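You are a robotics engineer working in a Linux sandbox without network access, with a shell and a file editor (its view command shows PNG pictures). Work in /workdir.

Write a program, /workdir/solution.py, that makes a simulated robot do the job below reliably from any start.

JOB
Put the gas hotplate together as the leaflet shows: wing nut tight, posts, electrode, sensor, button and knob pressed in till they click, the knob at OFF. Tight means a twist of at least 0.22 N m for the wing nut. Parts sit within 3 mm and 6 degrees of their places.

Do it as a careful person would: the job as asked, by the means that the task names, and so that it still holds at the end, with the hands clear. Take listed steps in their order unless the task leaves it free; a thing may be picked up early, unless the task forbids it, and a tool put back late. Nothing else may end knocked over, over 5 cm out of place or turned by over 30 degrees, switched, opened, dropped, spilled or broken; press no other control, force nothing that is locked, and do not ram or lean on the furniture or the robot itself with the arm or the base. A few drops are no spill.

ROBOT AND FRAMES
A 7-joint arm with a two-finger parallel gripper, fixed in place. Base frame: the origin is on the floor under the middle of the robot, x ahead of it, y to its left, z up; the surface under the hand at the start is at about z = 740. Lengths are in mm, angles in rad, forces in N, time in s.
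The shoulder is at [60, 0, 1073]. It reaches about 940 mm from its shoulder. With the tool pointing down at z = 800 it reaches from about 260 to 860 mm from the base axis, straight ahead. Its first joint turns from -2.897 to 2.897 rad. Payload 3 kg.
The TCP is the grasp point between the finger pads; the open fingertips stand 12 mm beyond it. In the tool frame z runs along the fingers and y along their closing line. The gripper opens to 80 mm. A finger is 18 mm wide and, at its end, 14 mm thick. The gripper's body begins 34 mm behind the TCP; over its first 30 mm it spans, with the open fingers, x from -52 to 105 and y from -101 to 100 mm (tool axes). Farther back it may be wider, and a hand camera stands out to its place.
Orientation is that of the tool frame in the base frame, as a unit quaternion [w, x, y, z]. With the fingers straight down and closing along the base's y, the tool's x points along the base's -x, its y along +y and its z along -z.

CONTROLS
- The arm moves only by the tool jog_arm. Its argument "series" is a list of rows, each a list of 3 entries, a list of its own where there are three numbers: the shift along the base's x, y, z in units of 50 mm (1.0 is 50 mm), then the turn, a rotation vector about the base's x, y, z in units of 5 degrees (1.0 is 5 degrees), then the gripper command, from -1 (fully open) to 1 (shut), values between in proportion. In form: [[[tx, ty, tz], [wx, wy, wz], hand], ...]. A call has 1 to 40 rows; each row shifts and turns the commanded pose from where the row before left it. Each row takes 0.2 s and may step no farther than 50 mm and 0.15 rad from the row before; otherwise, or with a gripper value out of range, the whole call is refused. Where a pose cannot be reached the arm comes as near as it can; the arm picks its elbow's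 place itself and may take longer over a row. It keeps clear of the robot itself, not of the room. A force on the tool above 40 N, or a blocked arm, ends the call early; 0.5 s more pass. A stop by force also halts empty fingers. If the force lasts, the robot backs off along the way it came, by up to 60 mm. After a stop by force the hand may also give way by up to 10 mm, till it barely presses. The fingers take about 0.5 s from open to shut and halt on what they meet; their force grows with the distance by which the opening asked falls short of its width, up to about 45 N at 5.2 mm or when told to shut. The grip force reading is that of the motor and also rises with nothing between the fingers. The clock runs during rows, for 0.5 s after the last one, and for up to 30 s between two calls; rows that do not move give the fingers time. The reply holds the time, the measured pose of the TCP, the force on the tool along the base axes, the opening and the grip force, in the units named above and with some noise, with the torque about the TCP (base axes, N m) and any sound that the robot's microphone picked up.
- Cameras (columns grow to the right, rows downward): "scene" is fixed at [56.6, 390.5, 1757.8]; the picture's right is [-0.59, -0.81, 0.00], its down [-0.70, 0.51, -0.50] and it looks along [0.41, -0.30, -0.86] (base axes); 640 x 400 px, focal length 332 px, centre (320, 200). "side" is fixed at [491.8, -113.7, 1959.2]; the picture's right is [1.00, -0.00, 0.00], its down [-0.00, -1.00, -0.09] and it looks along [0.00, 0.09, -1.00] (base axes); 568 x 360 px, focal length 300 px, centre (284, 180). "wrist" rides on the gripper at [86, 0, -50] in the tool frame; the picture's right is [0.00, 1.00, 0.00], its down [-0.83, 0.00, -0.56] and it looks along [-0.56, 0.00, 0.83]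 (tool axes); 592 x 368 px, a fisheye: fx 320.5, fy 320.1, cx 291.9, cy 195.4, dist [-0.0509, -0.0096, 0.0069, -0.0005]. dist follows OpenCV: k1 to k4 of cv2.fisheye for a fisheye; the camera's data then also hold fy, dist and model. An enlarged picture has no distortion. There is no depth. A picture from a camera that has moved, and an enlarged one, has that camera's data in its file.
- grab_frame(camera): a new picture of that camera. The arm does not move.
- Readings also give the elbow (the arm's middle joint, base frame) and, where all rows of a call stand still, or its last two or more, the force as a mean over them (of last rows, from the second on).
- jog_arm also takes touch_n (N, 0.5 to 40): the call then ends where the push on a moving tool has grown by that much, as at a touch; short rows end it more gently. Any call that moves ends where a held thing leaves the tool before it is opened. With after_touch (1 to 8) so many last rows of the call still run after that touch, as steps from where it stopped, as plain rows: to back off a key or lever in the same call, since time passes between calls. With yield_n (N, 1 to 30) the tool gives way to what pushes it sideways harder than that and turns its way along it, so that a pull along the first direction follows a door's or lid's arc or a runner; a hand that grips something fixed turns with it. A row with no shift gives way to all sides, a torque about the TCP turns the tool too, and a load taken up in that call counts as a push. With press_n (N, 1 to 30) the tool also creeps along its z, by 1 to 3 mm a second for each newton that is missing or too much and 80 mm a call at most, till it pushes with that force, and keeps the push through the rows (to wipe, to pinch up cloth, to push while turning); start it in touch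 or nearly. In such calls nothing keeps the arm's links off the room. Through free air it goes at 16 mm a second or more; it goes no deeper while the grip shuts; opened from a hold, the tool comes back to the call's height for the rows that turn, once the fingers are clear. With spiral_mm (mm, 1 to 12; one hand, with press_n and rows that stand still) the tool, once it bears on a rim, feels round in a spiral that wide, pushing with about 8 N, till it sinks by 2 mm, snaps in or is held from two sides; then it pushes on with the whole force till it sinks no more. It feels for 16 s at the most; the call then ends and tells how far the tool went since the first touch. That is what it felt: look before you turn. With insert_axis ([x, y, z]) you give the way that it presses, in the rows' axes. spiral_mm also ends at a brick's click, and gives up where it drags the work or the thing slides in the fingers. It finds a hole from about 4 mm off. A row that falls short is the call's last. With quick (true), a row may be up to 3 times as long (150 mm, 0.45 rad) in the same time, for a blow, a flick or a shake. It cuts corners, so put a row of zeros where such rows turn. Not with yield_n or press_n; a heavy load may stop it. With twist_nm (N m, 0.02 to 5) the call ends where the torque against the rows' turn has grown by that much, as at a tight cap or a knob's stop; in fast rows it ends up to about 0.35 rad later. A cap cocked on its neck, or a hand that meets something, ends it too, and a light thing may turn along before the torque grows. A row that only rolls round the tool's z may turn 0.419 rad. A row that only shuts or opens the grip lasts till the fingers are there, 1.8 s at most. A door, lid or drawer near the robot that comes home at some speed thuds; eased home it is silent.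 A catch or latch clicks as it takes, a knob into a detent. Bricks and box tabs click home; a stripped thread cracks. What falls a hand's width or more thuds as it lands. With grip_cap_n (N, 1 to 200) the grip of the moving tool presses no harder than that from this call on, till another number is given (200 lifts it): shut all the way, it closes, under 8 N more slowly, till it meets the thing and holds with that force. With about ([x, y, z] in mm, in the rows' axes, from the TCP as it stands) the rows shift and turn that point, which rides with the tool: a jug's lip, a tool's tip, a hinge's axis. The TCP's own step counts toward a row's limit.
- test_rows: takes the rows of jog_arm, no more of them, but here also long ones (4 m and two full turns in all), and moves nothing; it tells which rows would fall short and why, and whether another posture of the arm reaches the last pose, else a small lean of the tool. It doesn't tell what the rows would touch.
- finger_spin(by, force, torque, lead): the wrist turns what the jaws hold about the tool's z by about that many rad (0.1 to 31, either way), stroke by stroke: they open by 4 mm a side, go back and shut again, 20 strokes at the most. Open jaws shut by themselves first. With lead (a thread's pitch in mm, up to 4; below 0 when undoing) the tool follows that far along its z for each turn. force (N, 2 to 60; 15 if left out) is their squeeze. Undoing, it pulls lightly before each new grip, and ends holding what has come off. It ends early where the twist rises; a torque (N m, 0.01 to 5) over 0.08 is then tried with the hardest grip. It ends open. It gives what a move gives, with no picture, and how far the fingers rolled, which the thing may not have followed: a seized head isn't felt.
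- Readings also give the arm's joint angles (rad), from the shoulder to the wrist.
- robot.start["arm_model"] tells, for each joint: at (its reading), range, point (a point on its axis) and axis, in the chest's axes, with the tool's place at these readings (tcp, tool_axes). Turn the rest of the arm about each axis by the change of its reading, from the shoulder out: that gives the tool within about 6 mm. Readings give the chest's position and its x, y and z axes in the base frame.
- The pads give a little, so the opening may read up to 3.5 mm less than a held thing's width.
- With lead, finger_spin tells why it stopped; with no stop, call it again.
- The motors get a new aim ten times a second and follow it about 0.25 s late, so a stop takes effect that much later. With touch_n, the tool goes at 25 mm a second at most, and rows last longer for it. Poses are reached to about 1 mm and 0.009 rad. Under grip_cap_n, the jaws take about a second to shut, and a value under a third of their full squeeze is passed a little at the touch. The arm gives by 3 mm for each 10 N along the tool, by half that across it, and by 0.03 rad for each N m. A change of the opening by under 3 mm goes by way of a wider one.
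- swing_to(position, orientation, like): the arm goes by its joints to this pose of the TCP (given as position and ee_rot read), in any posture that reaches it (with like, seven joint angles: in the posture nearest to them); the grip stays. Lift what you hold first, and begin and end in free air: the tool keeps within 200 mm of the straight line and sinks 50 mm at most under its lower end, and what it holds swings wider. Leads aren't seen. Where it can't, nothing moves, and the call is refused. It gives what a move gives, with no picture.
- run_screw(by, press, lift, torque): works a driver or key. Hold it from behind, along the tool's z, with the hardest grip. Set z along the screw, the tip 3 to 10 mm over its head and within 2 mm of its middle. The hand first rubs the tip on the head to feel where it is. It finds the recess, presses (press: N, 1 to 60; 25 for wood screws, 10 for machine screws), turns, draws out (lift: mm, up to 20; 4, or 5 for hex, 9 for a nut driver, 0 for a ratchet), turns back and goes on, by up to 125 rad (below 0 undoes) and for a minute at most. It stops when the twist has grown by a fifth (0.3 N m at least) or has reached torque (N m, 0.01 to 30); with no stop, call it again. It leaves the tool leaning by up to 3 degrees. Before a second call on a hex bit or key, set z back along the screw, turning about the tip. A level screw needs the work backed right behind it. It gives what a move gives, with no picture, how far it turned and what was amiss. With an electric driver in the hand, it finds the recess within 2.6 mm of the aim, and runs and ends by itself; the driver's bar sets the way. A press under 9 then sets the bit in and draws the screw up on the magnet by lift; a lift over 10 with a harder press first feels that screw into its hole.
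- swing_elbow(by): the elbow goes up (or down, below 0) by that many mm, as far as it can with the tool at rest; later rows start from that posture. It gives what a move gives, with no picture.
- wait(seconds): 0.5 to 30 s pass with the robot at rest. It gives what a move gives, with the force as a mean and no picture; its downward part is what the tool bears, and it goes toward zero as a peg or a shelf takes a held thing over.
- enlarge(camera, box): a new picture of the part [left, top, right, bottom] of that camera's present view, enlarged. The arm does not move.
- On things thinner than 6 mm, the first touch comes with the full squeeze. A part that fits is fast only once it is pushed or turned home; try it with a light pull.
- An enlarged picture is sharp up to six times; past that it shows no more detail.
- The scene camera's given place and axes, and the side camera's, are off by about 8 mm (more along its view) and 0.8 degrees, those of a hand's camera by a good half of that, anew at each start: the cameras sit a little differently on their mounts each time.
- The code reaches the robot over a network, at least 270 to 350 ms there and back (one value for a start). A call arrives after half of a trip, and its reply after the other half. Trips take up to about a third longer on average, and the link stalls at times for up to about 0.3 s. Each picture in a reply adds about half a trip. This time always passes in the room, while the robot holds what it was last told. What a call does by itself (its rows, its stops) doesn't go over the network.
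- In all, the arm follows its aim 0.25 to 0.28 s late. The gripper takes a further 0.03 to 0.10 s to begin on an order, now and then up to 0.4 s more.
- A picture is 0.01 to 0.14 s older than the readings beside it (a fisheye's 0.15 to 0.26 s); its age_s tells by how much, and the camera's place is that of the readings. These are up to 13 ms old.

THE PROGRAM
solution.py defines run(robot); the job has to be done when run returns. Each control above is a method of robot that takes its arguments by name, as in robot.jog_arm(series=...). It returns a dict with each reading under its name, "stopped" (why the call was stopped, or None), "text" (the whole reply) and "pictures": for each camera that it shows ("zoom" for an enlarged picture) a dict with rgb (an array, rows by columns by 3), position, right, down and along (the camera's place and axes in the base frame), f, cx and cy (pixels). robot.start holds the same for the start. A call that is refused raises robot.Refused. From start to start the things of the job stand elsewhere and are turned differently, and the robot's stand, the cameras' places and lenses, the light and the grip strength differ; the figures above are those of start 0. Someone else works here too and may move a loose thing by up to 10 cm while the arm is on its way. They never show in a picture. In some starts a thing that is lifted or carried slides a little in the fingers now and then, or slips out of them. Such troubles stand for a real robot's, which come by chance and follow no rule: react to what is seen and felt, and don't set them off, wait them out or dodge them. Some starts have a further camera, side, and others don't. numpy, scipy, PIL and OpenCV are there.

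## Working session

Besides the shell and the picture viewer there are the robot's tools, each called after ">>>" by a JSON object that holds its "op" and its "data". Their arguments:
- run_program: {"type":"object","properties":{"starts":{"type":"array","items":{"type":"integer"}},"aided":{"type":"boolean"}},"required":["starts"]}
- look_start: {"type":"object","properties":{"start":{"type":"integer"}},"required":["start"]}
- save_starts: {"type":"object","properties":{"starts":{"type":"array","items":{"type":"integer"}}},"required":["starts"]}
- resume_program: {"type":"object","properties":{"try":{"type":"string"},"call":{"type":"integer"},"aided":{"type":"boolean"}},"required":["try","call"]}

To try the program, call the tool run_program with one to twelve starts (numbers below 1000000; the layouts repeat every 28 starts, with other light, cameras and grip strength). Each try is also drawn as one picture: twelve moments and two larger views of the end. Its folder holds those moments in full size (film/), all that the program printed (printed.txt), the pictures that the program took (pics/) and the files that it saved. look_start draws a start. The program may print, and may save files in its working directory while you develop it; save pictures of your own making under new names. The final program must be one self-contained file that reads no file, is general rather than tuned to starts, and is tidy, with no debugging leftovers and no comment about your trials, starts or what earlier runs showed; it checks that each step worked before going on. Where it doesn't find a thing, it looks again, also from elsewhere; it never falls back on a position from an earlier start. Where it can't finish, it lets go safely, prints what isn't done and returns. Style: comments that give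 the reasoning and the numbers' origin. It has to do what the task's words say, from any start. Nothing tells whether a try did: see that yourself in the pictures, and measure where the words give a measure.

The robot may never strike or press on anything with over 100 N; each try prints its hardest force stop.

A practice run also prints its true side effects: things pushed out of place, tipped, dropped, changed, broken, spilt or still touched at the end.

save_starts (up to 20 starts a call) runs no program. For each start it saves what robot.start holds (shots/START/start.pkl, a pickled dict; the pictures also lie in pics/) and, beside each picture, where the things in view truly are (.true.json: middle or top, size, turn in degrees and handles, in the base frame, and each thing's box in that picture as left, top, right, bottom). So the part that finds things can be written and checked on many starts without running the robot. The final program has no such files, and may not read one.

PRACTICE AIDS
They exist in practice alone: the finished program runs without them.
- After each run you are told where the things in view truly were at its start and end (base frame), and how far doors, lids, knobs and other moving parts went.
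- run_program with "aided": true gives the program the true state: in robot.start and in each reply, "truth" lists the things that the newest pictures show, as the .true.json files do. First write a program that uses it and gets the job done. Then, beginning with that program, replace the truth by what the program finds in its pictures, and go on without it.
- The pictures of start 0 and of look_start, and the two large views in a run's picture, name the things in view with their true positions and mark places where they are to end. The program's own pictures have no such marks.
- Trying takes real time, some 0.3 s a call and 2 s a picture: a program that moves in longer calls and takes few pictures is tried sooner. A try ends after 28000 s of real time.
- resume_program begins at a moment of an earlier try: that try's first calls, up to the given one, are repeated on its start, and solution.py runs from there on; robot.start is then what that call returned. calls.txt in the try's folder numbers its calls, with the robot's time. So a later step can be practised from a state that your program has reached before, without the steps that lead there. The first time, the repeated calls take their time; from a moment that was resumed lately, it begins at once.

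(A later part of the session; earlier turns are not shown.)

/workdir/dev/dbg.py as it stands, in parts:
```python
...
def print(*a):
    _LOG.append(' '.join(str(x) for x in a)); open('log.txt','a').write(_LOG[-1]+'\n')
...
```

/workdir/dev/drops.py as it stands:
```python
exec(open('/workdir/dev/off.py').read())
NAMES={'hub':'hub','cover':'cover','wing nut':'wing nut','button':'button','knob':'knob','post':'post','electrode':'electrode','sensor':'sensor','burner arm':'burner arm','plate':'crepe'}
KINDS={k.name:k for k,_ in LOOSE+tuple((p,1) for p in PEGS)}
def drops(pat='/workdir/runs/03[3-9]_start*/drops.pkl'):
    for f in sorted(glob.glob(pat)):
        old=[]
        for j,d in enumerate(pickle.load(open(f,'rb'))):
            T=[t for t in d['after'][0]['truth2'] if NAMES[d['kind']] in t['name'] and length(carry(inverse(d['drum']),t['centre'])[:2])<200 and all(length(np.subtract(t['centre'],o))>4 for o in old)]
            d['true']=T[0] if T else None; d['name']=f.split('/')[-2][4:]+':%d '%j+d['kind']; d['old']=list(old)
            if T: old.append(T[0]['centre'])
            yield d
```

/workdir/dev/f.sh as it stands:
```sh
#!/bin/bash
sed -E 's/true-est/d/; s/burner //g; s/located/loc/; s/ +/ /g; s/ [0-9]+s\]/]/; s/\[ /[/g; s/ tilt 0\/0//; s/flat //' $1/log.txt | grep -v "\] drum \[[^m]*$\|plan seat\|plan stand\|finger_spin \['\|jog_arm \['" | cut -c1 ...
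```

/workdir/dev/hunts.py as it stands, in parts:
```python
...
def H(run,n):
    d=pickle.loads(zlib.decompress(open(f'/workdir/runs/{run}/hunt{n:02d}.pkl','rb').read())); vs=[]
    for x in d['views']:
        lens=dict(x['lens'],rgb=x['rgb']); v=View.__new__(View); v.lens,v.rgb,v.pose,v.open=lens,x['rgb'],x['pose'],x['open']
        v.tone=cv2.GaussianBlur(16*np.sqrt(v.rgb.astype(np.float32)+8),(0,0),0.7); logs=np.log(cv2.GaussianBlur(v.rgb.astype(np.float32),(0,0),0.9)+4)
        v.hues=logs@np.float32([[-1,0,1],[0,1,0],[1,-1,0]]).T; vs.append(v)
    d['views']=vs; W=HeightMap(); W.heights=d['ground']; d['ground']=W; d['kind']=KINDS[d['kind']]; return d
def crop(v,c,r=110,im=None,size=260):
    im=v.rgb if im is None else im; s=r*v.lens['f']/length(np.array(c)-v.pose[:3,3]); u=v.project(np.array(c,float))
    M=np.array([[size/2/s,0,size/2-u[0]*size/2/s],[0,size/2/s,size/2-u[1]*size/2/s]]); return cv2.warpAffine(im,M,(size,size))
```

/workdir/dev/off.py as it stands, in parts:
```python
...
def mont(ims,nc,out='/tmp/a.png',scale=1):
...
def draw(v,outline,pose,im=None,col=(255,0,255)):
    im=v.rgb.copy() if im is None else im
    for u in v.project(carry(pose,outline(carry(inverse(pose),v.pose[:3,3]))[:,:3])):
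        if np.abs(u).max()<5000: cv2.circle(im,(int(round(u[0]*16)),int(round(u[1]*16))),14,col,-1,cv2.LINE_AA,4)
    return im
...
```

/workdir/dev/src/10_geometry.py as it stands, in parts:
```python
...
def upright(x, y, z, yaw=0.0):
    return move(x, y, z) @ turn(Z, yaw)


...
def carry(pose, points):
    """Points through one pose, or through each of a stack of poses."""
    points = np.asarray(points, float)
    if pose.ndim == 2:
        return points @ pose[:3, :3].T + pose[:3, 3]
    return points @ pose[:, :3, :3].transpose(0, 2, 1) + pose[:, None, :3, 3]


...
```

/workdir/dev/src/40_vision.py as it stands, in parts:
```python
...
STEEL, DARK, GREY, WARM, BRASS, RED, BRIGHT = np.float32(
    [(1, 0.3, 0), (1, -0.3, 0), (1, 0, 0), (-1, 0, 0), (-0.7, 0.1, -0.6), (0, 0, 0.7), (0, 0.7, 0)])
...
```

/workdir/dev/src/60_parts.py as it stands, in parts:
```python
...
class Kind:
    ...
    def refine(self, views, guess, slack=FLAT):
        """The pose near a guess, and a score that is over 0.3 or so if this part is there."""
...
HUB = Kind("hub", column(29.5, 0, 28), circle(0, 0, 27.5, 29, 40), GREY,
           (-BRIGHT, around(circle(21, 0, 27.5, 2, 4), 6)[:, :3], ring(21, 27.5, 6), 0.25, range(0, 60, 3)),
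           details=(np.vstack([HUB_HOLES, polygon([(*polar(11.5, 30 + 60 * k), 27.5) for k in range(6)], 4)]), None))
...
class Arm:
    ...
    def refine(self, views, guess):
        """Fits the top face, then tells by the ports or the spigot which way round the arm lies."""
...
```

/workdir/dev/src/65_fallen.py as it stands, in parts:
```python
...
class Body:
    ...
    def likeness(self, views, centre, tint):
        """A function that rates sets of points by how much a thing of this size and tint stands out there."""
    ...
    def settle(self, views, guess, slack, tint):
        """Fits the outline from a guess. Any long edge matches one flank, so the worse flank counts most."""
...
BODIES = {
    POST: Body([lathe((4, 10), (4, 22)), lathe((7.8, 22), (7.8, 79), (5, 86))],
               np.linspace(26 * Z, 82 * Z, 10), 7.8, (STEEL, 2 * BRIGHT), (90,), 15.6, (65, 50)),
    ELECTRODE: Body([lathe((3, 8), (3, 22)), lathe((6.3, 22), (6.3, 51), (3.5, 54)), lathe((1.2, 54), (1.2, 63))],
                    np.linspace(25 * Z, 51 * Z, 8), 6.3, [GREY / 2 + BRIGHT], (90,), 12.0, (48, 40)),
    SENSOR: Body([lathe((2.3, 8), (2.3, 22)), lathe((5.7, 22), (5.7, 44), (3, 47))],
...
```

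```bash
cd /workdir; grep -n -A22 "located wing" runs/035_start9/log.txt | cut -c1-420; echo; grep -A12 "located wing" runs/035_start3/log.txt | cut -c1-420; echo; dev/f.sh runs/035_start7 | sed -n 1,24p; dev/f.sh runs/035_start10 | grep -A14 "DROP cover"; cat dev/hunts.py dev/h2.py
```

```text
206:   [590 1298s] located wing nut [-175.  223.    8.]  true-est [ 0.2  1.3 -0.5] yaw -95.0/84 tilt 0/0
207-   [590 1298s] grasp wing nut cost 0.3 tilt 0 open 43 
208-   [595 1307s] held w 16.7
209-   [601 1317s] in hand true-est [0.1 1.4 0.1] yaw -118.0/61 tilt 0/0 w 16.7
210-   [602 1321s] lower 3.0 N gap 8.2 [-0.1  0.4  1. ] w 16.7
211-   [603 1382s] finger_spin ['position: [730.7, -0.9, 832.9]', 'wrist_force: [-0.4, -0.7, 0.1]', 'mean force: [-0.01, 0.1, 0.06]', 'wrist_torque: [-0.01, -0.01, 0.02]', 'width: 47.1', 'gripper_force: 0.1', 'stops so far: 1, the hardest at 40 N', 'fingers rolled: 15.882', 'strokes: 6']
212-   [604 1454s] finger_spin ['position: [730.5, -1.3, 830.0]', 'wrist_force: [-0.5, -0.1, 0.6]', 'mean force: [-0.1, -0.17, -0.11]', 'wrist_torque: [-0.01, 0.02, 0.02]', 'width: 48.1', 'gripper_force: 0.0', 'stops so far: 1, the hardest at 40 N', 'fingers rolled: 15.708', 'strokes: 6']
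213-   [605 1528s] finger_spin STOPPED the twist at the wrist rose to the torque asked for
214-   [605 1528s] finger_spin ['position: [730.4, -1.1, 829.4]', 'wrist_force: [0.2, 0.3, -0.7]', 'mean force: [0.1, 0.25, 0.04]', 'wrist_torque: [-0.02, 0.02, 0.01]', 'width: 48.0', 'gripper_force: 0.1', 'stops so far: 1, the hardest at 40 N', 'fingers rolled: 8.238', 'strokes: 8', 'stopped: the twist at the wrist rose to the torque asked for']
215-   [606 1544s] finger_spin STOPPED the twist at the wrist rose to the torque asked for
216-   [606 1544s] finger_spin ['position: [730.5, -1.1, 829.5]', 'wrist_force: [0.6, 1.1, 0.1]', 'mean force: [0.32, -0.01, 0.11]', 'wrist_torque: [-0.02, 0.02, 0.03]', 'width: 28.1', 'gripper_force: 0.0', 'stops so far: 1, the hardest at 40 N', 'fingers rolled: 1.222', 'strokes: 3', 'stopped: the twist at the wrist rose to the torque asked for']
217-   [607 1556s] finger_spin STOPPED the twist at the wrist rose to the torque asked for
218-   [607 1556s] finger_spin ['position: [730.5, -1.1, 829.5]', 'wrist_force: [-0.6, -0.3, -0.6]', 'mean force: [0.11, 0.2, -0.2]', 'wrist_torque: [0.0, 0.02, -0.02]', 'width: 28.1', 'gripper_force: 0.1', 'stops so far: 1, the hardest at 40 N', 'fingers rolled: 0.017', 'strokes: 2', 'stopped: the twist at the wrist rose to the torque asked for']
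219-   [608 1568s] finger_spin STOPPED the twist at the wrist rose to the torque asked for
220-   [608 1568s] finger_spin ['position: [730.6, -1.3, 829.6]', 'wrist_force: [-0.4, -0.4, -1.0]', 'mean force: [0.19, 0.07, -0.07]', 'wrist_torque: [0.01, 0.02, -0.03]', 'width: 28.3', 'gripper_force: 0.2', 'stops so far: 1, the hardest at 40 N', 'fingers rolled: 0.017', 'strokes: 2', 'stopped: the twist at the wrist rose to the torque asked for']
221-   [609 1580s] finger_spin STOPPED the twist at the wrist rose to the torque asked for
222-   [609 1580s] finger_spin ['position: [730.5, -1.0, 829.5]', 'wrist_force: [0.1, -0.9, 0.0]', 'mean force: [-0.27, 0.18, -0.26]', 'wrist_torque: [0.0, -0.03, 0.02]', 'width: 28.5', 'gripper_force: 0.0', 'stops so far: 1, the hardest at 40 N', 'fingers rolled: 0.035', 'strokes: 2', 'stopped: the twist at the wrist rose to the torque asked for']
223-wing nut: the wing nut does not come tight on the cover
224-!!! GAVE UP wing nut
225-Not done: wing nut, electrode, sensor, post, post, post, button, knob, plate
226-   [614 1588s] end cpu 232 mem 270

   [512 1077s] located wing nut [-248.  324.    9.]  true-est [ 0.1 -0.3 -0.5] yaw -175.0/4 tilt 0/0
   [512 1077s] grasp wing nut cost 1.2 tilt 0 open 35 
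   [517 1087s] held w 16.7
   [523 1096s] in hand true-est [-0.3 -0.1 -0.5] yaw 135.0/-46 tilt 0/0 w 16.7
   [524 1099s] lower 3.0 N gap 8.7 [-1.  -0.9  0.6] w 16.7
   [525 1170s] finger_spin ['position: [615.3, -39.5, 832.2]', 'wrist_force: [0.2, 0.7, 0.5]', 'mean force: [-0.15, 0.04, -0.03]', 'wrist_torque: [0.01, 0.03, -0.01]', 'width: 47.5', 'gripper_force: 0.1', 'fingers rolled: 17.453', 'strokes: 7']
   [526 1238s] finger_spin ['position: [614.7, -40.0, 829.3]', 'wrist_force: [-0.9, -0.4, -0.3]', 'mean force: [0.0, 0.2, -0.08]', 'wrist_torque: [0.01, 0.01, 0.04]', 'width: 47.9', 'gripper_force: 0.0', 'fingers rolled: 15.708', 'strokes: 6']
   [527 1324s] finger_spin STOPPED the twist at the wrist rose to the torque asked for
   [527 1324s] finger_spin ['position: [614.6, -40.0, 827.9]', 'wrist_force: [-0.2, -0.5, 0.3]', 'mean force: [-0.18, -0.01, 0.03]', 'wrist_torque: [0.03, -0.02, 0.03]', 'width: 48.3', 'gripper_force: 0.1', 'fingers rolled: 8.692', 'strokes: 9', 'stopped: the twist at the wrist rose to the torque asked for']
   [529 1327s] travel 7.4
wing nut: done
   [531 1330s] located electrode [ -63. -343.   46.]  true-est [-0.4  0.1  0.5] yaw -95.0/-1 tilt 0/0
   [531 1330s] grasp electrode cost 1.8 tilt 0 open 38 

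 [16] drum [569.9 371.6 740.2] 45.05 mount [-1.4 6.4 -7.3] [0.7 0.2 -0.7] table [77.9 106.1 -0.2]
 [36] stock flet[204 328] late[-2 433] rack[4 -373] nsor[-83 -348] rode[-40 -360] post[4 -373] post[47 -385] p
survey: done
 [38] loc hub [-230. 226. 27.] d [0.5 0.4 0. ] yaw 101.0/101
 [38] grasp hub cost 5.5 tilt 0 open 80 
 [43] held w 58.4
 [45] jog_arm STOPPED stopped in row 3: the held thing left the tool; the commanded pose is now the measured o
hub: the part slipped out of the fingers
 [45] DROP hub hand [-230. 226. 115.] from [-230. 226. 31.]
 [47] now [(array([-228., 227., 14.]), 0)]
 [59] find 1 hub 120 3 0.30 [-229. 222. 27.] d [-2.7 4.9 -13.1] yaw 101.0/-65 tilt 0/89
 [67] find 2 hub 20 3 0.14 [-227. 225. 28.] d [-2. 0.7 -14.4] yaw 101.0/148 tilt 0/90
 [75] find 3 hub 120 3 0.30 [-229. 232. 27.] d [4. -2.9 -12.7] yaw 101.0/147 tilt 0/91
 [83] find 4 hub 20 3 0.19 [-227. 226. 26.] d [-1.7 0.6 -12.3] yaw 101.0/73 tilt 0/90
 [91] find 5 hub 120 3 0.35 [-228. 214. 27.] d [-9.1 9.2 -13.2] yaw 101.0/-60 tilt 0/90
 [99] find 6 hub 20 3 0.16 [-227. 225. 25.] d [-2.5 1. -11. ] yaw 101.0/159 tilt 0/89
 [107] find 7 hub 120 3 0.07 [-98. 363. 43.] d [4.2 -188.2 -28.9] yaw 101.0/79 tilt 0/90
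 [115] find 8 hub 120 3 0.11 [-127. 415. 42.] d [61. -203.8 -28.3] yaw 101.0/-128 tilt 0/90
 [123] find 9 hub 120 3 0.17 [80. 85. 61.] d [-318.4 -117.6 -47.6] yaw 101.0/-104 tilt 0/90
 [131] find 10 hub 120 3 0.12 [-299. -21. 28.] d [-125.5 226.2 -14.5] yaw 101.0/-151 tilt 0/90
 [139] find 11 hub 120 3 0.06 [-108. 405. 43.] d [41.1 -209.7 -29. ] yaw 101.0/-110 tilt 0/90
 [147] find 12 hub 120 3 0.14 [88. -72. 52.] d [-434.7 -11.8 -38.1] yaw 101.0/110 tilt 0/90
 [155] find 13 hub 120 3 0.08 [111. 382. 42.] d [-129.4 -348.9 -28.2] yaw 101.0/11 tilt 0/91
 [163] find 14 hub 120 3 0.18 [110. -28. 107.] d [-419.5 -58.7 -93. ] yaw 101.0/-165 tilt 0/91
 [561] DROP cover hand [-0. 2. 162.] from [-166. 468. 15.]
 [563] now [(array([-47., 302., 18.]), 0)]
 [575] find 1 cover 120 3 0.13 [126. -31. 42.] d [113.6 357.2 -23.7] yaw -154.0/-122
 [583] find 2 cover 120 3 0.25 [95. -91. 49.] d [177.4 378. -31.2] yaw -154.0/-128 tilt 0/95
 [591] find 3 cover 20 3 0.14 [103. -31. 73.] d [130. 340.7 -54.1] yaw -154.0/23
 [599] find 4 cover 120 3 0.46 [-46. 302. 20.] d [-0.7 0.6 -1.5] yaw -154.0/-161 tilt 0/1
 [607] find 5 cover 20 3 0.20 [-46. 304. 21.] d [-1.8 -1.5 -2.6] yaw -154.0/-50
 [615] find 6 cover 20 3 0.08 [35. 113. 54.] d [75.8 191.5 -35.9] yaw -154.0/-164 tilt 0/117
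 [623] find 7 cover 120 3 0.17 [114. -50. 79.] d [135. 362.1 -60.5] yaw -154.0/-117 tilt 0/94
 [631] find 8 cover 120 3 0.18 [128. -19. 61.] d [103.8 349.2 -43.4] yaw -154.0/-29 tilt 0/85
 [639] find 9 cover 120 3 0.12 [-313. -101. 6.] d [473.4 96.2 13.1] yaw -154.0/121
 [647] find 10 cover 120 3 0.08 [-314. 125. 6.] d [313.7 -64. 12.8] yaw -154.0/163
 [655] find 11 cover 120 3 0.18 [-6. -300. 26.] d [397.1 453.6 -7.3] yaw -154.0/-141 tilt 0/58
 [663] find 12 cover 120 3 0.31 [-46. 303. 19.] d [-1.1 -0.9 -1.1] yaw -154.0/17 tilt 0/171
 [671] find 13 cover 20 3 0.27 [-46. 304. 21.] d [-1.6 -1.4 -2.8] yaw -154.0/-88
exec(open('/workdir/dev/off.py').read())
import zlib
KINDS={k.name:k for k in BODIES}
def H(run,n):
    d=pickle.loads(zlib.decompress(open(f'/workdir/runs/{run}/hunt{n:02d}.pkl','rb').read())); vs=[]
    for x in d['views']:
        lens=dict(x['lens'],rgb=x['rgb']); v=View.__new__(View); v.lens,v.rgb,v.pose,v.open=lens,x['rgb'],x['pose'],x['open']
        v.tone=cv2.GaussianBlur(16*np.sqrt(v.rgb.astype(np.float32)+8),(0,0),0.7); logs=np.log(cv2.GaussianBlur(v.rgb.astype(np.float32),(0,0),0.9)+4)
        v.hues=logs@np.float32([[-1,0,1],[0,1,0],[1,-1,0]]).T; vs.append(v)
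    d['views']=vs; W=HeightMap(); W.heights=d['ground']; d['ground']=W; d['kind']=KINDS[d['kind']]; return d
def crop(v,c,r=110,im=None,size=260):
    im=v.rgb if im is None else im; s=r*v.lens['f']/length(np.array(c)-v.pose[:3,3]); u=v.project(np.array(c,float))
    M=np.array([[size/2/s,0,size/2-u[0]*size/2/s],[0,size/2/s,size/2-u[1]*size/2/s]]); return cv2.warpAffine(im,M,(size,size))
exec(open('/workdir/dev/drops.py').read())
ims=[]
for d in drops():
    if d['kind']!='post': continue
    name=d['kind']; kind=KINDS[name]; B=BODIES[kind]; views=[mkview(a,d['mount']) for a in d['after']]; W=HeightMap(); W.add(carry(d['drum'],DRUM_SOLID))
    for k,p,f in d['parts']:
        W.add(carry(p,KINDS[k].solid))
        if k in('burner arm','post','electrode','sensor') and kind in PEGS+(ARM,):
            for v in views: v.hide(carry(p,KINDS[k].solid[::7]))
    for o in d['old']:
        for v in views: v.hide(np.array(o)+shell((-10,-10,-25),(10,10,25),100))
    if kind in (POST,ELECTRODE,ARM):
        for v in views:
            for a in DRUM_EDGES: v.hide(carry(d["drum"],a))
    t=time.time(); hint=carry(d['at'],kind.middle); so=min([WHITE_SOCKET,COPPER_SOCKET,*POST_SOCKETS,SPARK_STEM,VALVE_SHAFT] if name!='wing nut' else [(0,0)],key=lambda p:length(carry(d['drum'],(*p,0))[:2]-hint[:2])); up=PRESSED[kind].raised if name!='wing nut' else 79
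    holes=[d['drum']@move(*so,up)@turn(Z,y) for y in (range(0,180,30) if name=='wing nut' else [0])]
    F=B.find(views,W,hint,110,holes); f=F[0]; P=np.vstack(B.pieces); c=carry(f[1],(P.min(0)+P.max(0))/2)
    other=[g[0] for g in F if length(carry(g[1],P.mean(0))-carry(f[1],P.mean(0)))>10]; flip=[g[0] for g in F if g[1][:3,2]@f[1][:3,2]<.5]
    print(d['name'][5:],'%.2f next %.2f flip %.2f'%(f[0],max(other+[0]),max(flip+[0])),'tilt %.0f'%tilt_of(f[1]),(d['true']['tilt'],np.array(d['true']['centre'])-c) if d['true'] else carry(inverse(d['drum']),c),'%.0fs'%(time.time()-t))
    v=views[1]; im=draw(v,partial(contour,B.pieces),f[1]); u=np.clip(v.project(c).astype(int),100,np.array(im.shape[1::-1])-100); ims.append(im[u[1]-100:u[1]+100,u[0]-100:u[0]+100])
mont(ims,8,'/tmp/b.png')
```

```bash
cd /workdir; cat > /tmp/t3.py <<'E'
exec(open('/workdir/dev/hunts.py').read())
ims=[]
for run,n in (('035_start7',1),('035_start7',2),('035_start10',4),('035_start10',5)):
    d=H(run,n); k=d['kind']; t=[t for t in d['truth']][0]; B=BODIES[k]
    pose=upright(*t['centre'][:2],740 if k is HUB else 754)
    for v in d['views']:
        ims.append(crop(v,t['centre'],60,size=230))
    for v in d['views']:
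        ims.append(crop(v,t['centre'],60,draw(v,partial(contour,B.pieces),pose),size=230))
    for name,tint in dict(DARK=DARK,GREY=GREY,STEEL=STEEL,none=None).items():
        p,s=B.settle(d['views'],pose,(6,6,.5,.5,.5,15),tint)
        print(run,n,name,'%.2f'%s,'rate %.2f'%(B.likeness(d['views'],d['centre'],tint)(carry(p,B.core)[None])[0] if tint is not None else 0),(p-pose)[:3,3])
    p,s=k.refine(d['views'],pose); print('refine %.2f'%s,(p-pose)[:3,3])
mont(ims,6)
E
python3 /tmp/t3.py; grep -n -i "force" runs/035_start9/calls.txt | head; head -c 600 runs/035_start9/calls.txt
```

```text
035_start7 1 DARK 0.78 rate 0.86 [ 0.8 -0.3 -0.5]
035_start7 1 GREY 0.70 rate 0.62 [ 1.1 -0.1 -1.1]
035_start7 1 STEEL 0.59 rate 0.13 [ 0.8 -0.  -1.8]
035_start7 1 none 0.60 rate 0.00 [ 0.6 -0.1 -0. ]
refine 0.72 [ 0.6 -0.2 -0. ]
035_start7 2 DARK 0.63 rate 0.85 [ 0.7  0.  -0.9]
035_start7 2 GREY 0.67 rate 0.59 [ 0.8  0.3 -1.3]
035_start7 2 STEEL 0.63 rate 0.09 [ 1.   0.4 -1.7]
035_start7 2 none 0.52 rate 0.00 [ 0.5  0.1 -1. ]
refine 0.47 [ 0.5 -0.  -0. ]
035_start10 4 DARK 0.45 rate 0.33 [ 0.6 -0.5  0. ]
035_start10 4 GREY 0.49 rate 0.23 [ 0.9  0.7 -0.9]
035_start10 4 STEEL 0.48 rate 0.05 [ 1.1  1.  -1.2]
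035_start10 4 none 0.42 rate 0.00 [ 0.7  0.9 -1.3]
refine 0.61 [-0.2 -0.1 -0. ]
035_start10 5 DARK 0.22 rate 0.68 [1.9 1.5 1.4]
035_start10 5 GREY 0.43 rate 0.51 [ 1.1  0.6 -2.5]
035_start10 5 STEEL 0.48 rate 0.25 [ 1.3  0.6 -2.8]
035_start10 5 none 0.43 rate 0.00 [ 0.7  0.2 -2.5]
refine 0.34 [ 0.4  0.8 -0. ]
1 1.4 s jog_arm
2 4.0 s swing_to
3 4.4 s grab_frame
4 7.8 s swing_to
5 8.1 s grab_frame
6 11.3 s swing_to
7 11.7 s grab_frame
8 18.0 s swing_to
9 18.3 s enlarge
10 20.5 s swing_to
11 20.8 s enlarge
12 24.0 s swing_to
13 24.2 s enlarge
14 27.2 s swing_to
15 27.5 s enlarge
16 29.8 s swing_to
17 30.1 s enlarge
18 32.9 s swing_to
19 33.2 s grab_frame
20 36.0 s swing_to
21 36.3 s grab_frame
22 39.0 s swing_to
23 39.3 s grab_frame
24 41.6 s swing_to
25 41.9 s grab_frame
26 45.9 s swing_to
27 46.2 s grab_frame
28 48.9 s swing_to
29 49.2 s grab_frame
30 51.5 s swing_to
31 51.8 s grab_frame
32 53.8 s s
```

View /tmp/a.png

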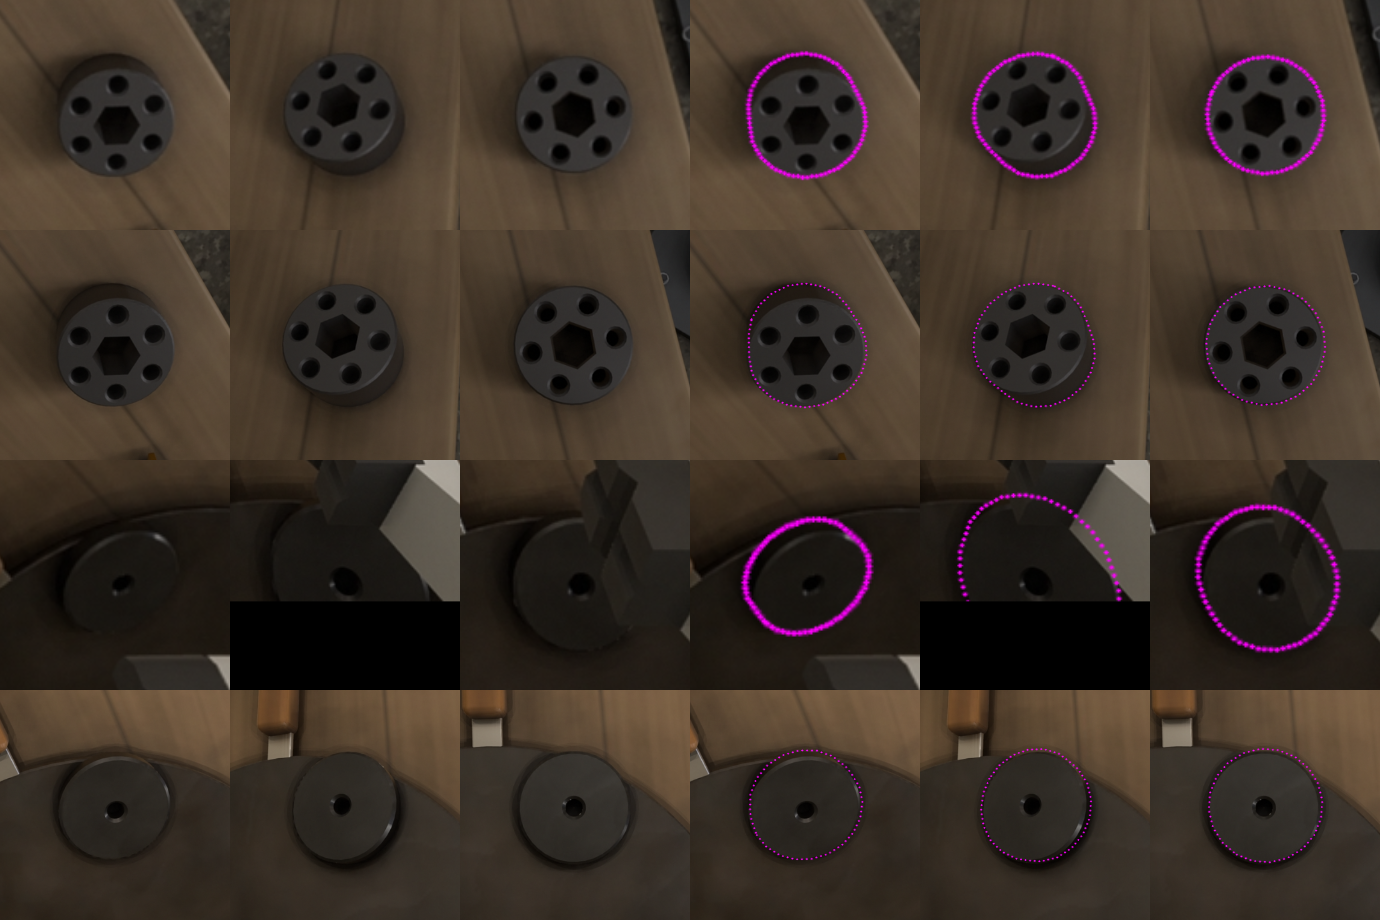

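```bash
cd /workdir; grep -h -B2 "doubt" runs/035_start*/log.txt | cut -c1-120 | grep -v "^--\|plan" ; grep -n "stops so far" -r runs/035_start9/ -l; ls runs/035_start9 | head -20; dev/f.sh runs/035_start9 | sed -n '/arm 1: done/,/arm 5: done/p' | grep -v "lower\|in hand\|held"
```

```text
   [117 242s] grasp burner arm cost 1.1 tilt 12 open 38 
   [120 252s] doubt true-est [-1.   0.5 -1. ] yaw 2.0/2 tilt 90/90
   [249 518s] grasp burner arm cost 9.8 tilt 24 open 21 
   [252 527s] doubt true-est [0.1 0.3 0. ] yaw 27.0/27 tilt 90/90
   [401 828s] grasp burner arm cost 1.5 tilt 0 open 38 
   [404 838s] doubt true-est [-0.3 -0.  -1. ] yaw -109.0/-109 tilt 90/90
   [58 126s] grasp burner arm cost 1.7 tilt 12 open 38 
   [61 136s] doubt true-est [-0.4 -1.1 -0. ] yaw 93.0/93 tilt 90/90
   [105 232s] grasp burner arm cost 0.4 tilt 6 open 39 
   [108 238s] doubt true-est [-0.8 -0.8  1.2] yaw 23.0/22 tilt 6/6
   [174 375s] grasp burner arm cost 0.5 tilt 6 open 39 
   [177 381s] doubt true-est [-1.  -0.1  1.5] yaw -78.0/-78 tilt 6/6
   [271 572s] grasp burner arm cost 0.5 tilt 6 open 39 
   [274 577s] doubt true-est [-0.9 -0.   0.9] yaw -77.0/-77 tilt 6/6
   [367 762s] grasp burner arm cost 0.8 tilt 6 open 39 
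   [370 768s] doubt true-est [-1.  -0.5  0.9] yaw -79.0/-80 tilt 6/6
   [466 984s] grasp burner arm cost 0.9 tilt 6 open 39 
   [469 990s] doubt true-est [-0.6 -0.2  1. ] yaw -77.0/-77 tilt 6/6
   [531 1330s] located electrode [ -63. -343.   46.]  true-est [-0.4  0.1  0.5] yaw -95.0/-1 tilt 0/0
   [531 1330s] grasp electrode cost 1.8 tilt 0 open 38 
   [535 1339s] doubt true-est [-0.4  0.1  0.5] yaw -95.0/-1 tilt 0/0
   [39 90s] located hub [-255.  274.   28.]  true-est [ 1.5  0.1 -0. ] yaw -94.0/26 tilt 0/0
   [39 90s] grasp hub cost 4.4 tilt 0 open 80 
   [42 97s] doubt true-est [54.5 43.1 -0. ] yaw -89.0/26 tilt 0/0
   [281 618s] grasp burner arm cost 1.1 tilt 12 open 38 
   [284 626s] doubt true-est [ 0.3  0.4 -1. ] yaw 47.0/47 tilt 90/90
   [405 891s] grasp burner arm cost 1.3 tilt 12 open 38 
   [408 904s] doubt true-est [ 0.7 -0.8 -1. ] yaw 27.0/26 tilt 90/90
   [474 1034s] grasp burner arm cost 12.8 tilt 27 open 41 askew
   [478 1054s] doubt true-est [-0.   0.5  0. ] yaw -34.0/-34 tilt 90/90
   [507 1123s] grasp burner arm cost 1.3 tilt 12 open 38 
   [510 1133s] doubt true-est [-0.2  0.5 -1. ] yaw 28.0/29 tilt 90/90
runs/035_start9/log.txt
calls.txt
film
film.png
log.txt
pics
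printed.txt
solution.py
arm 1: done
 [134] loc arm [-104. -236. 15.] roll 270 True d [0.6 0.6 0. ] yaw 6.0/6 tilt 90/90
 [134] plan None
 [138] loc arm [57. -188. 16.] roll 0 False d [0.2 0.9 0.4] yaw 163.0/163 tilt 1/1
 [138] plan None
 [142] loc arm [82. -424. 7.] roll 270 True d [0.1 0.4 -0. ] yaw -82.0/-83 tilt 90/90
 [142] plan None
 [147] loc arm [162. -278. 7.] roll 270 True d [0.3 0.3 0. ] yaw -34.0/-34 tilt 90/90
 [147] plan None
 [151] loc arm [-252. 1. 7.] roll 270 True d [1.2 0.8 -0. ] yaw 68.0/68 tilt 90/90
 [151] plan drag
 [151] drag arm cost 9.0 tilt 0 [-6.7 -53.6 0. ]
 [156] jog_arm STOPPED stopped in row 4: the force on the tool passed its limit at 40 N (the readings are from
 [161] search arm 20 0
 [163] search arm 130 1
 [167] loc arm [-253. -5. 7.] roll 270 True d [0.5 0.4 -0. ] yaw 68.0/68 tilt 90/90
 [167] plan drag
 [167] drag arm cost 8.7 tilt 0 [-14.1 -52.1 0. ]
 [177] loc arm [-264. -52. 7.] roll 270 True d [1.5 0.1 -0. ] yaw 68.0/68 tilt 90/90
 [177] grasp arm cost 2.4 tilt 45 open 38 
 [192] plan bed
 [192] grasp arm cost 2.2 tilt 65 open 39 
 [213] loc arm [11. 397. 25.] roll 0 False d [-0. 0. 1.1] yaw 30.0/30 tilt 6/6
 [213] grasp arm cost 0.9 tilt 6 open 39 
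arm 2: done
 [235] loc arm [-104. -235. 15.] roll 270 True d [0.8 -0.2 0. ] yaw 6.0/7 tilt 90/90
 [235] plan drag
 [235] drag arm cost 8.4 tilt 0 [-89.6 20.9 0. ]
 [246] search arm 20 0
 [248] search arm 130 1
 [252] loc arm [-169. -219. 14.] roll 270 False d [0.4 -1. 1.2] yaw 6.0/6 tilt 90/90
 [252] plan drag
 [252] drag arm cost 6.4 tilt 0 [-11.8 -2.3 0. ]
 [263] loc arm [-181. -221. 14.] roll 270 False d [0.7 -0.1 1. ] yaw 7.0/7 tilt 88/90
 [263] plan bed
 [263] grasp arm cost 6.1 tilt 11 open 30 
 [281] loc arm [13. 396. 21.] roll 270 True d [0.3 0.4 -1. ] yaw 47.0/47 tilt 90/90
 [281] grasp arm cost 1.1 tilt 12 open 38 
 [284] doubt d [0.3 0.4 -1. ] yaw 47.0/47 tilt 90/90
arm 3: the arm has been moved
 [294] loc arm [12. 396. 21.] roll 270 True d [0.5 0.2 -1. ] yaw 47.0/47 tilt 90/90
 [294] grasp arm cost 1.1 tilt 12 open 38 
 [307] plan bed
 [307] grasp arm cost 2.3 tilt 65 open 39 
 [328] loc arm [12. 398. 26.] roll 0 False d [0.5 0.2 0.2] yaw 30.0/30 tilt 6/7
 [328] grasp arm cost 1.1 tilt 5 open 39 
arm 3: done
 [350] loc arm [57. -189. 16.] roll 0 False d [0.4 1.1 0.6] yaw 163.0/163 tilt 1/1
 [350] plan drag
 [350] drag arm cost 9.8 tilt 20 [22.9 -7.1 -0. ]
 [361] loc arm [76. -196. 16.] roll 0 False d [1. 0.6 0.6] yaw 162.0/162 tilt 1/1
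 [361] grasp arm cost 4.4 tilt 13 open 39 
arm 4: done
 [385] loc arm [82. -424. 7.] roll 270 True d [0.2 0.6 -0. ] yaw -82.0/-82 tilt 90/90
 [385] plan bed
 [385] grasp arm cost 15.2 tilt 34 open 79 askew
 [405] loc arm [13. 397. 21.] roll 270 True d [0.7 -0.8 -1. ] yaw 27.0/26 tilt 90/90
 [405] grasp arm cost 1.3 tilt 12 open 38 
 [408] doubt d [0.7 -0.8 -1. ] yaw 27.0/26 tilt 90/90
arm 5: the arm has been moved
 [418] loc arm [12. 398. 21.] roll 270 True d [1.3 -1.3 -1. ] yaw 27.0/27 tilt 90/90
 [418] grasp arm cost 1.1 tilt 12 open 38 
 [431] plan bed
 [431] grasp arm cost 2.3 tilt 65 open 39 
 [452] loc arm [11. 398. 25.] roll 0 False d [-0. 0.4 0.3] yaw 30.0/30 tilt 6/7
 [452] grasp arm cost 1.2 tilt 5 open 39 
arm 5: done
```

```bash
cd /workdir; grep -A5 "\] drag " runs/035_start*/log.txt | cut -c1-330 | sed 's/runs.035_//; s/log.txt//' | grep -v "plan\|grasp\|^--\|search"; sed -n 150,160p runs/035_start9/calls.txt; ls runs/035_start9/pics | sed -n '/^15[0-9]/p'; ls runs/035_start9/film
```

```text
start10/:   [365 748s] drag burner arm cost 13.3 tilt 35 [-118.5  -18.8    0. ]
start10/-   [370 765s] lower 2.0 N gap -0.0 [-0.3  0.1  0.3] w 0.1
start10/-   [376 779s] located burner arm [-221. -151.    6.] roll 180 flat True true-est [-0.1  0.7 -0.5] yaw -43.0/-43 tilt 180/180
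start10/-   [381 792s] held w 13.0
start10/:   [470 977s] drag burner arm cost 8.7 tilt 0 [-11.2 -71.1   0. ]
start10/-   [474 1006s] lower 2.0 N gap -0.0 [-0.2  0.3  0.8] w 0.1
start10/-   [487 1036s] located burner arm [  29. -434.    6.] roll 180 flat True true-est [-1.   0.8 -0.5] yaw -51.0/-51 tilt 180/180
start10/:   [487 1036s] drag burner arm cost 7.0 tilt 0 [-35.4 -40.8   0. ]
start10/-   [491 1064s] lower 2.0 N gap 1.3 [-0.4  0.9 -0.2] w 0.1
start10/-   [497 1080s] located burner arm [   2. -465.    6.] roll 180 flat True true-est [ 0.4  0.1 -0.5] yaw -51.0/-51 tilt 180/180
start10/-   [503 1095s] held w 13.0
start3/:   [404 832s] drag burner arm cost 15.2 tilt 20 [-40.5 154.8   0. ]
start3/-   [408 851s] lower 2.0 N gap 0.3 [-0.7  0.  -0.3] w 0.1
start3/-   [414 869s] located burner arm [135. 191.   8.] roll 270 flat True true-est [-0.9 -0.3 -0. ] yaw -109.0/-110 tilt 90/90
start3/-   [419 886s] held w 12.2
start9/:   [151 330s] drag burner arm cost 9.0 tilt 0 [ -6.7 -53.6   0. ]
start9/-   [155 350s] lower 2.0 N gap 0.1 [ 0.   0.4 -0.1] w 0.0
start9/-   [156 352s] jog_arm STOPPED stopped in row 4: the force on the tool passed its limit at 40 N (the readings are from after the stop); the commanded pose is now the measured one
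start9/-   [167 368s] located burner arm [-253.   -5.    7.] roll 270 flat True true-est [ 0.5  0.4 -0. ] yaw 68.0/68 tilt 90/90
start9/:   [167 368s] drag burner arm cost 8.7 tilt 0 [-14.1 -52.1   0. ]
start9/-   [171 387s] lower 2.0 N gap 0.3 [ 0.  -0.4  0.9] w 0.0
start9/-   [177 398s] located burner arm [-264.  -52.    7.] roll 270 flat True true-est [ 1.5  0.1 -0. ] yaw 68.0/68 tilt 90/90
start9/-   [183 411s] held w 12.2
start9/:   [235 510s] drag burner arm cost 8.4 tilt 0 [-89.6  20.9   0. ]
start9/-   [239 532s] lower 2.0 N gap 0.2 [ 0.  -0.5  0.2] w 0.1
start9/-   [252 557s] located burner arm [-169. -219.   14.] roll 270 flat False true-est [ 0.4 -1.   1.2] yaw 6.0/6 tilt 90/90
start9/:   [252 557s] drag burner arm cost 6.4 tilt 0 [-11.8  -2.3   0. ]
start9/-   [256 572s] lower 2.0 N gap 1.5 [ 0.5 -0.6 -0.8] w 0.1
start9/-   [263 584s] located burner arm [-181. -221.   14.] roll 270 flat False true-est [ 0.7 -0.1  1. ] yaw 7.0/7 tilt 88/90
start9/-   [268 594s] held w 12.0
start9/:   [350 761s] drag burner arm cost 9.8 tilt 20 [22.9 -7.1 -0. ]
start9/-   [355 782s] lower 2.0 N gap 0.3 [-0.5 -0.7  0. ] w 0.0
start9/-   [361 794s] located burner arm [  76. -196.   16.] roll 0 flat False true-est [1.  0.6 0.6] yaw 162.0/162 tilt 1/1
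start9/-   [368 807s] held w 13.3
150 329.9 s swing_to
151 330.2 s enlarge
152 342.4 s jog_arm
153 345.0 s swing_to
154 346.5 s jog_arm
155 350.3 s jog_arm
156 351.8 s jog_arm
157 354.0 s jog_arm
158 356.0 s swing_to
159 356.4 s enlarge
160 358.9 s swing_to
155_zoom.json
155_zoom.png
157_zoom.json
157_zoom.png
159_zoom.json
159_zoom.png
00_0s.png
01_42s.png
02_111s.png
03_157s.png
04_226s.png
05_327s.png
06_508s.png
07_701s.png
08_917s.png
09_1074s.png
10_1257s.png
11_1588s.png
```

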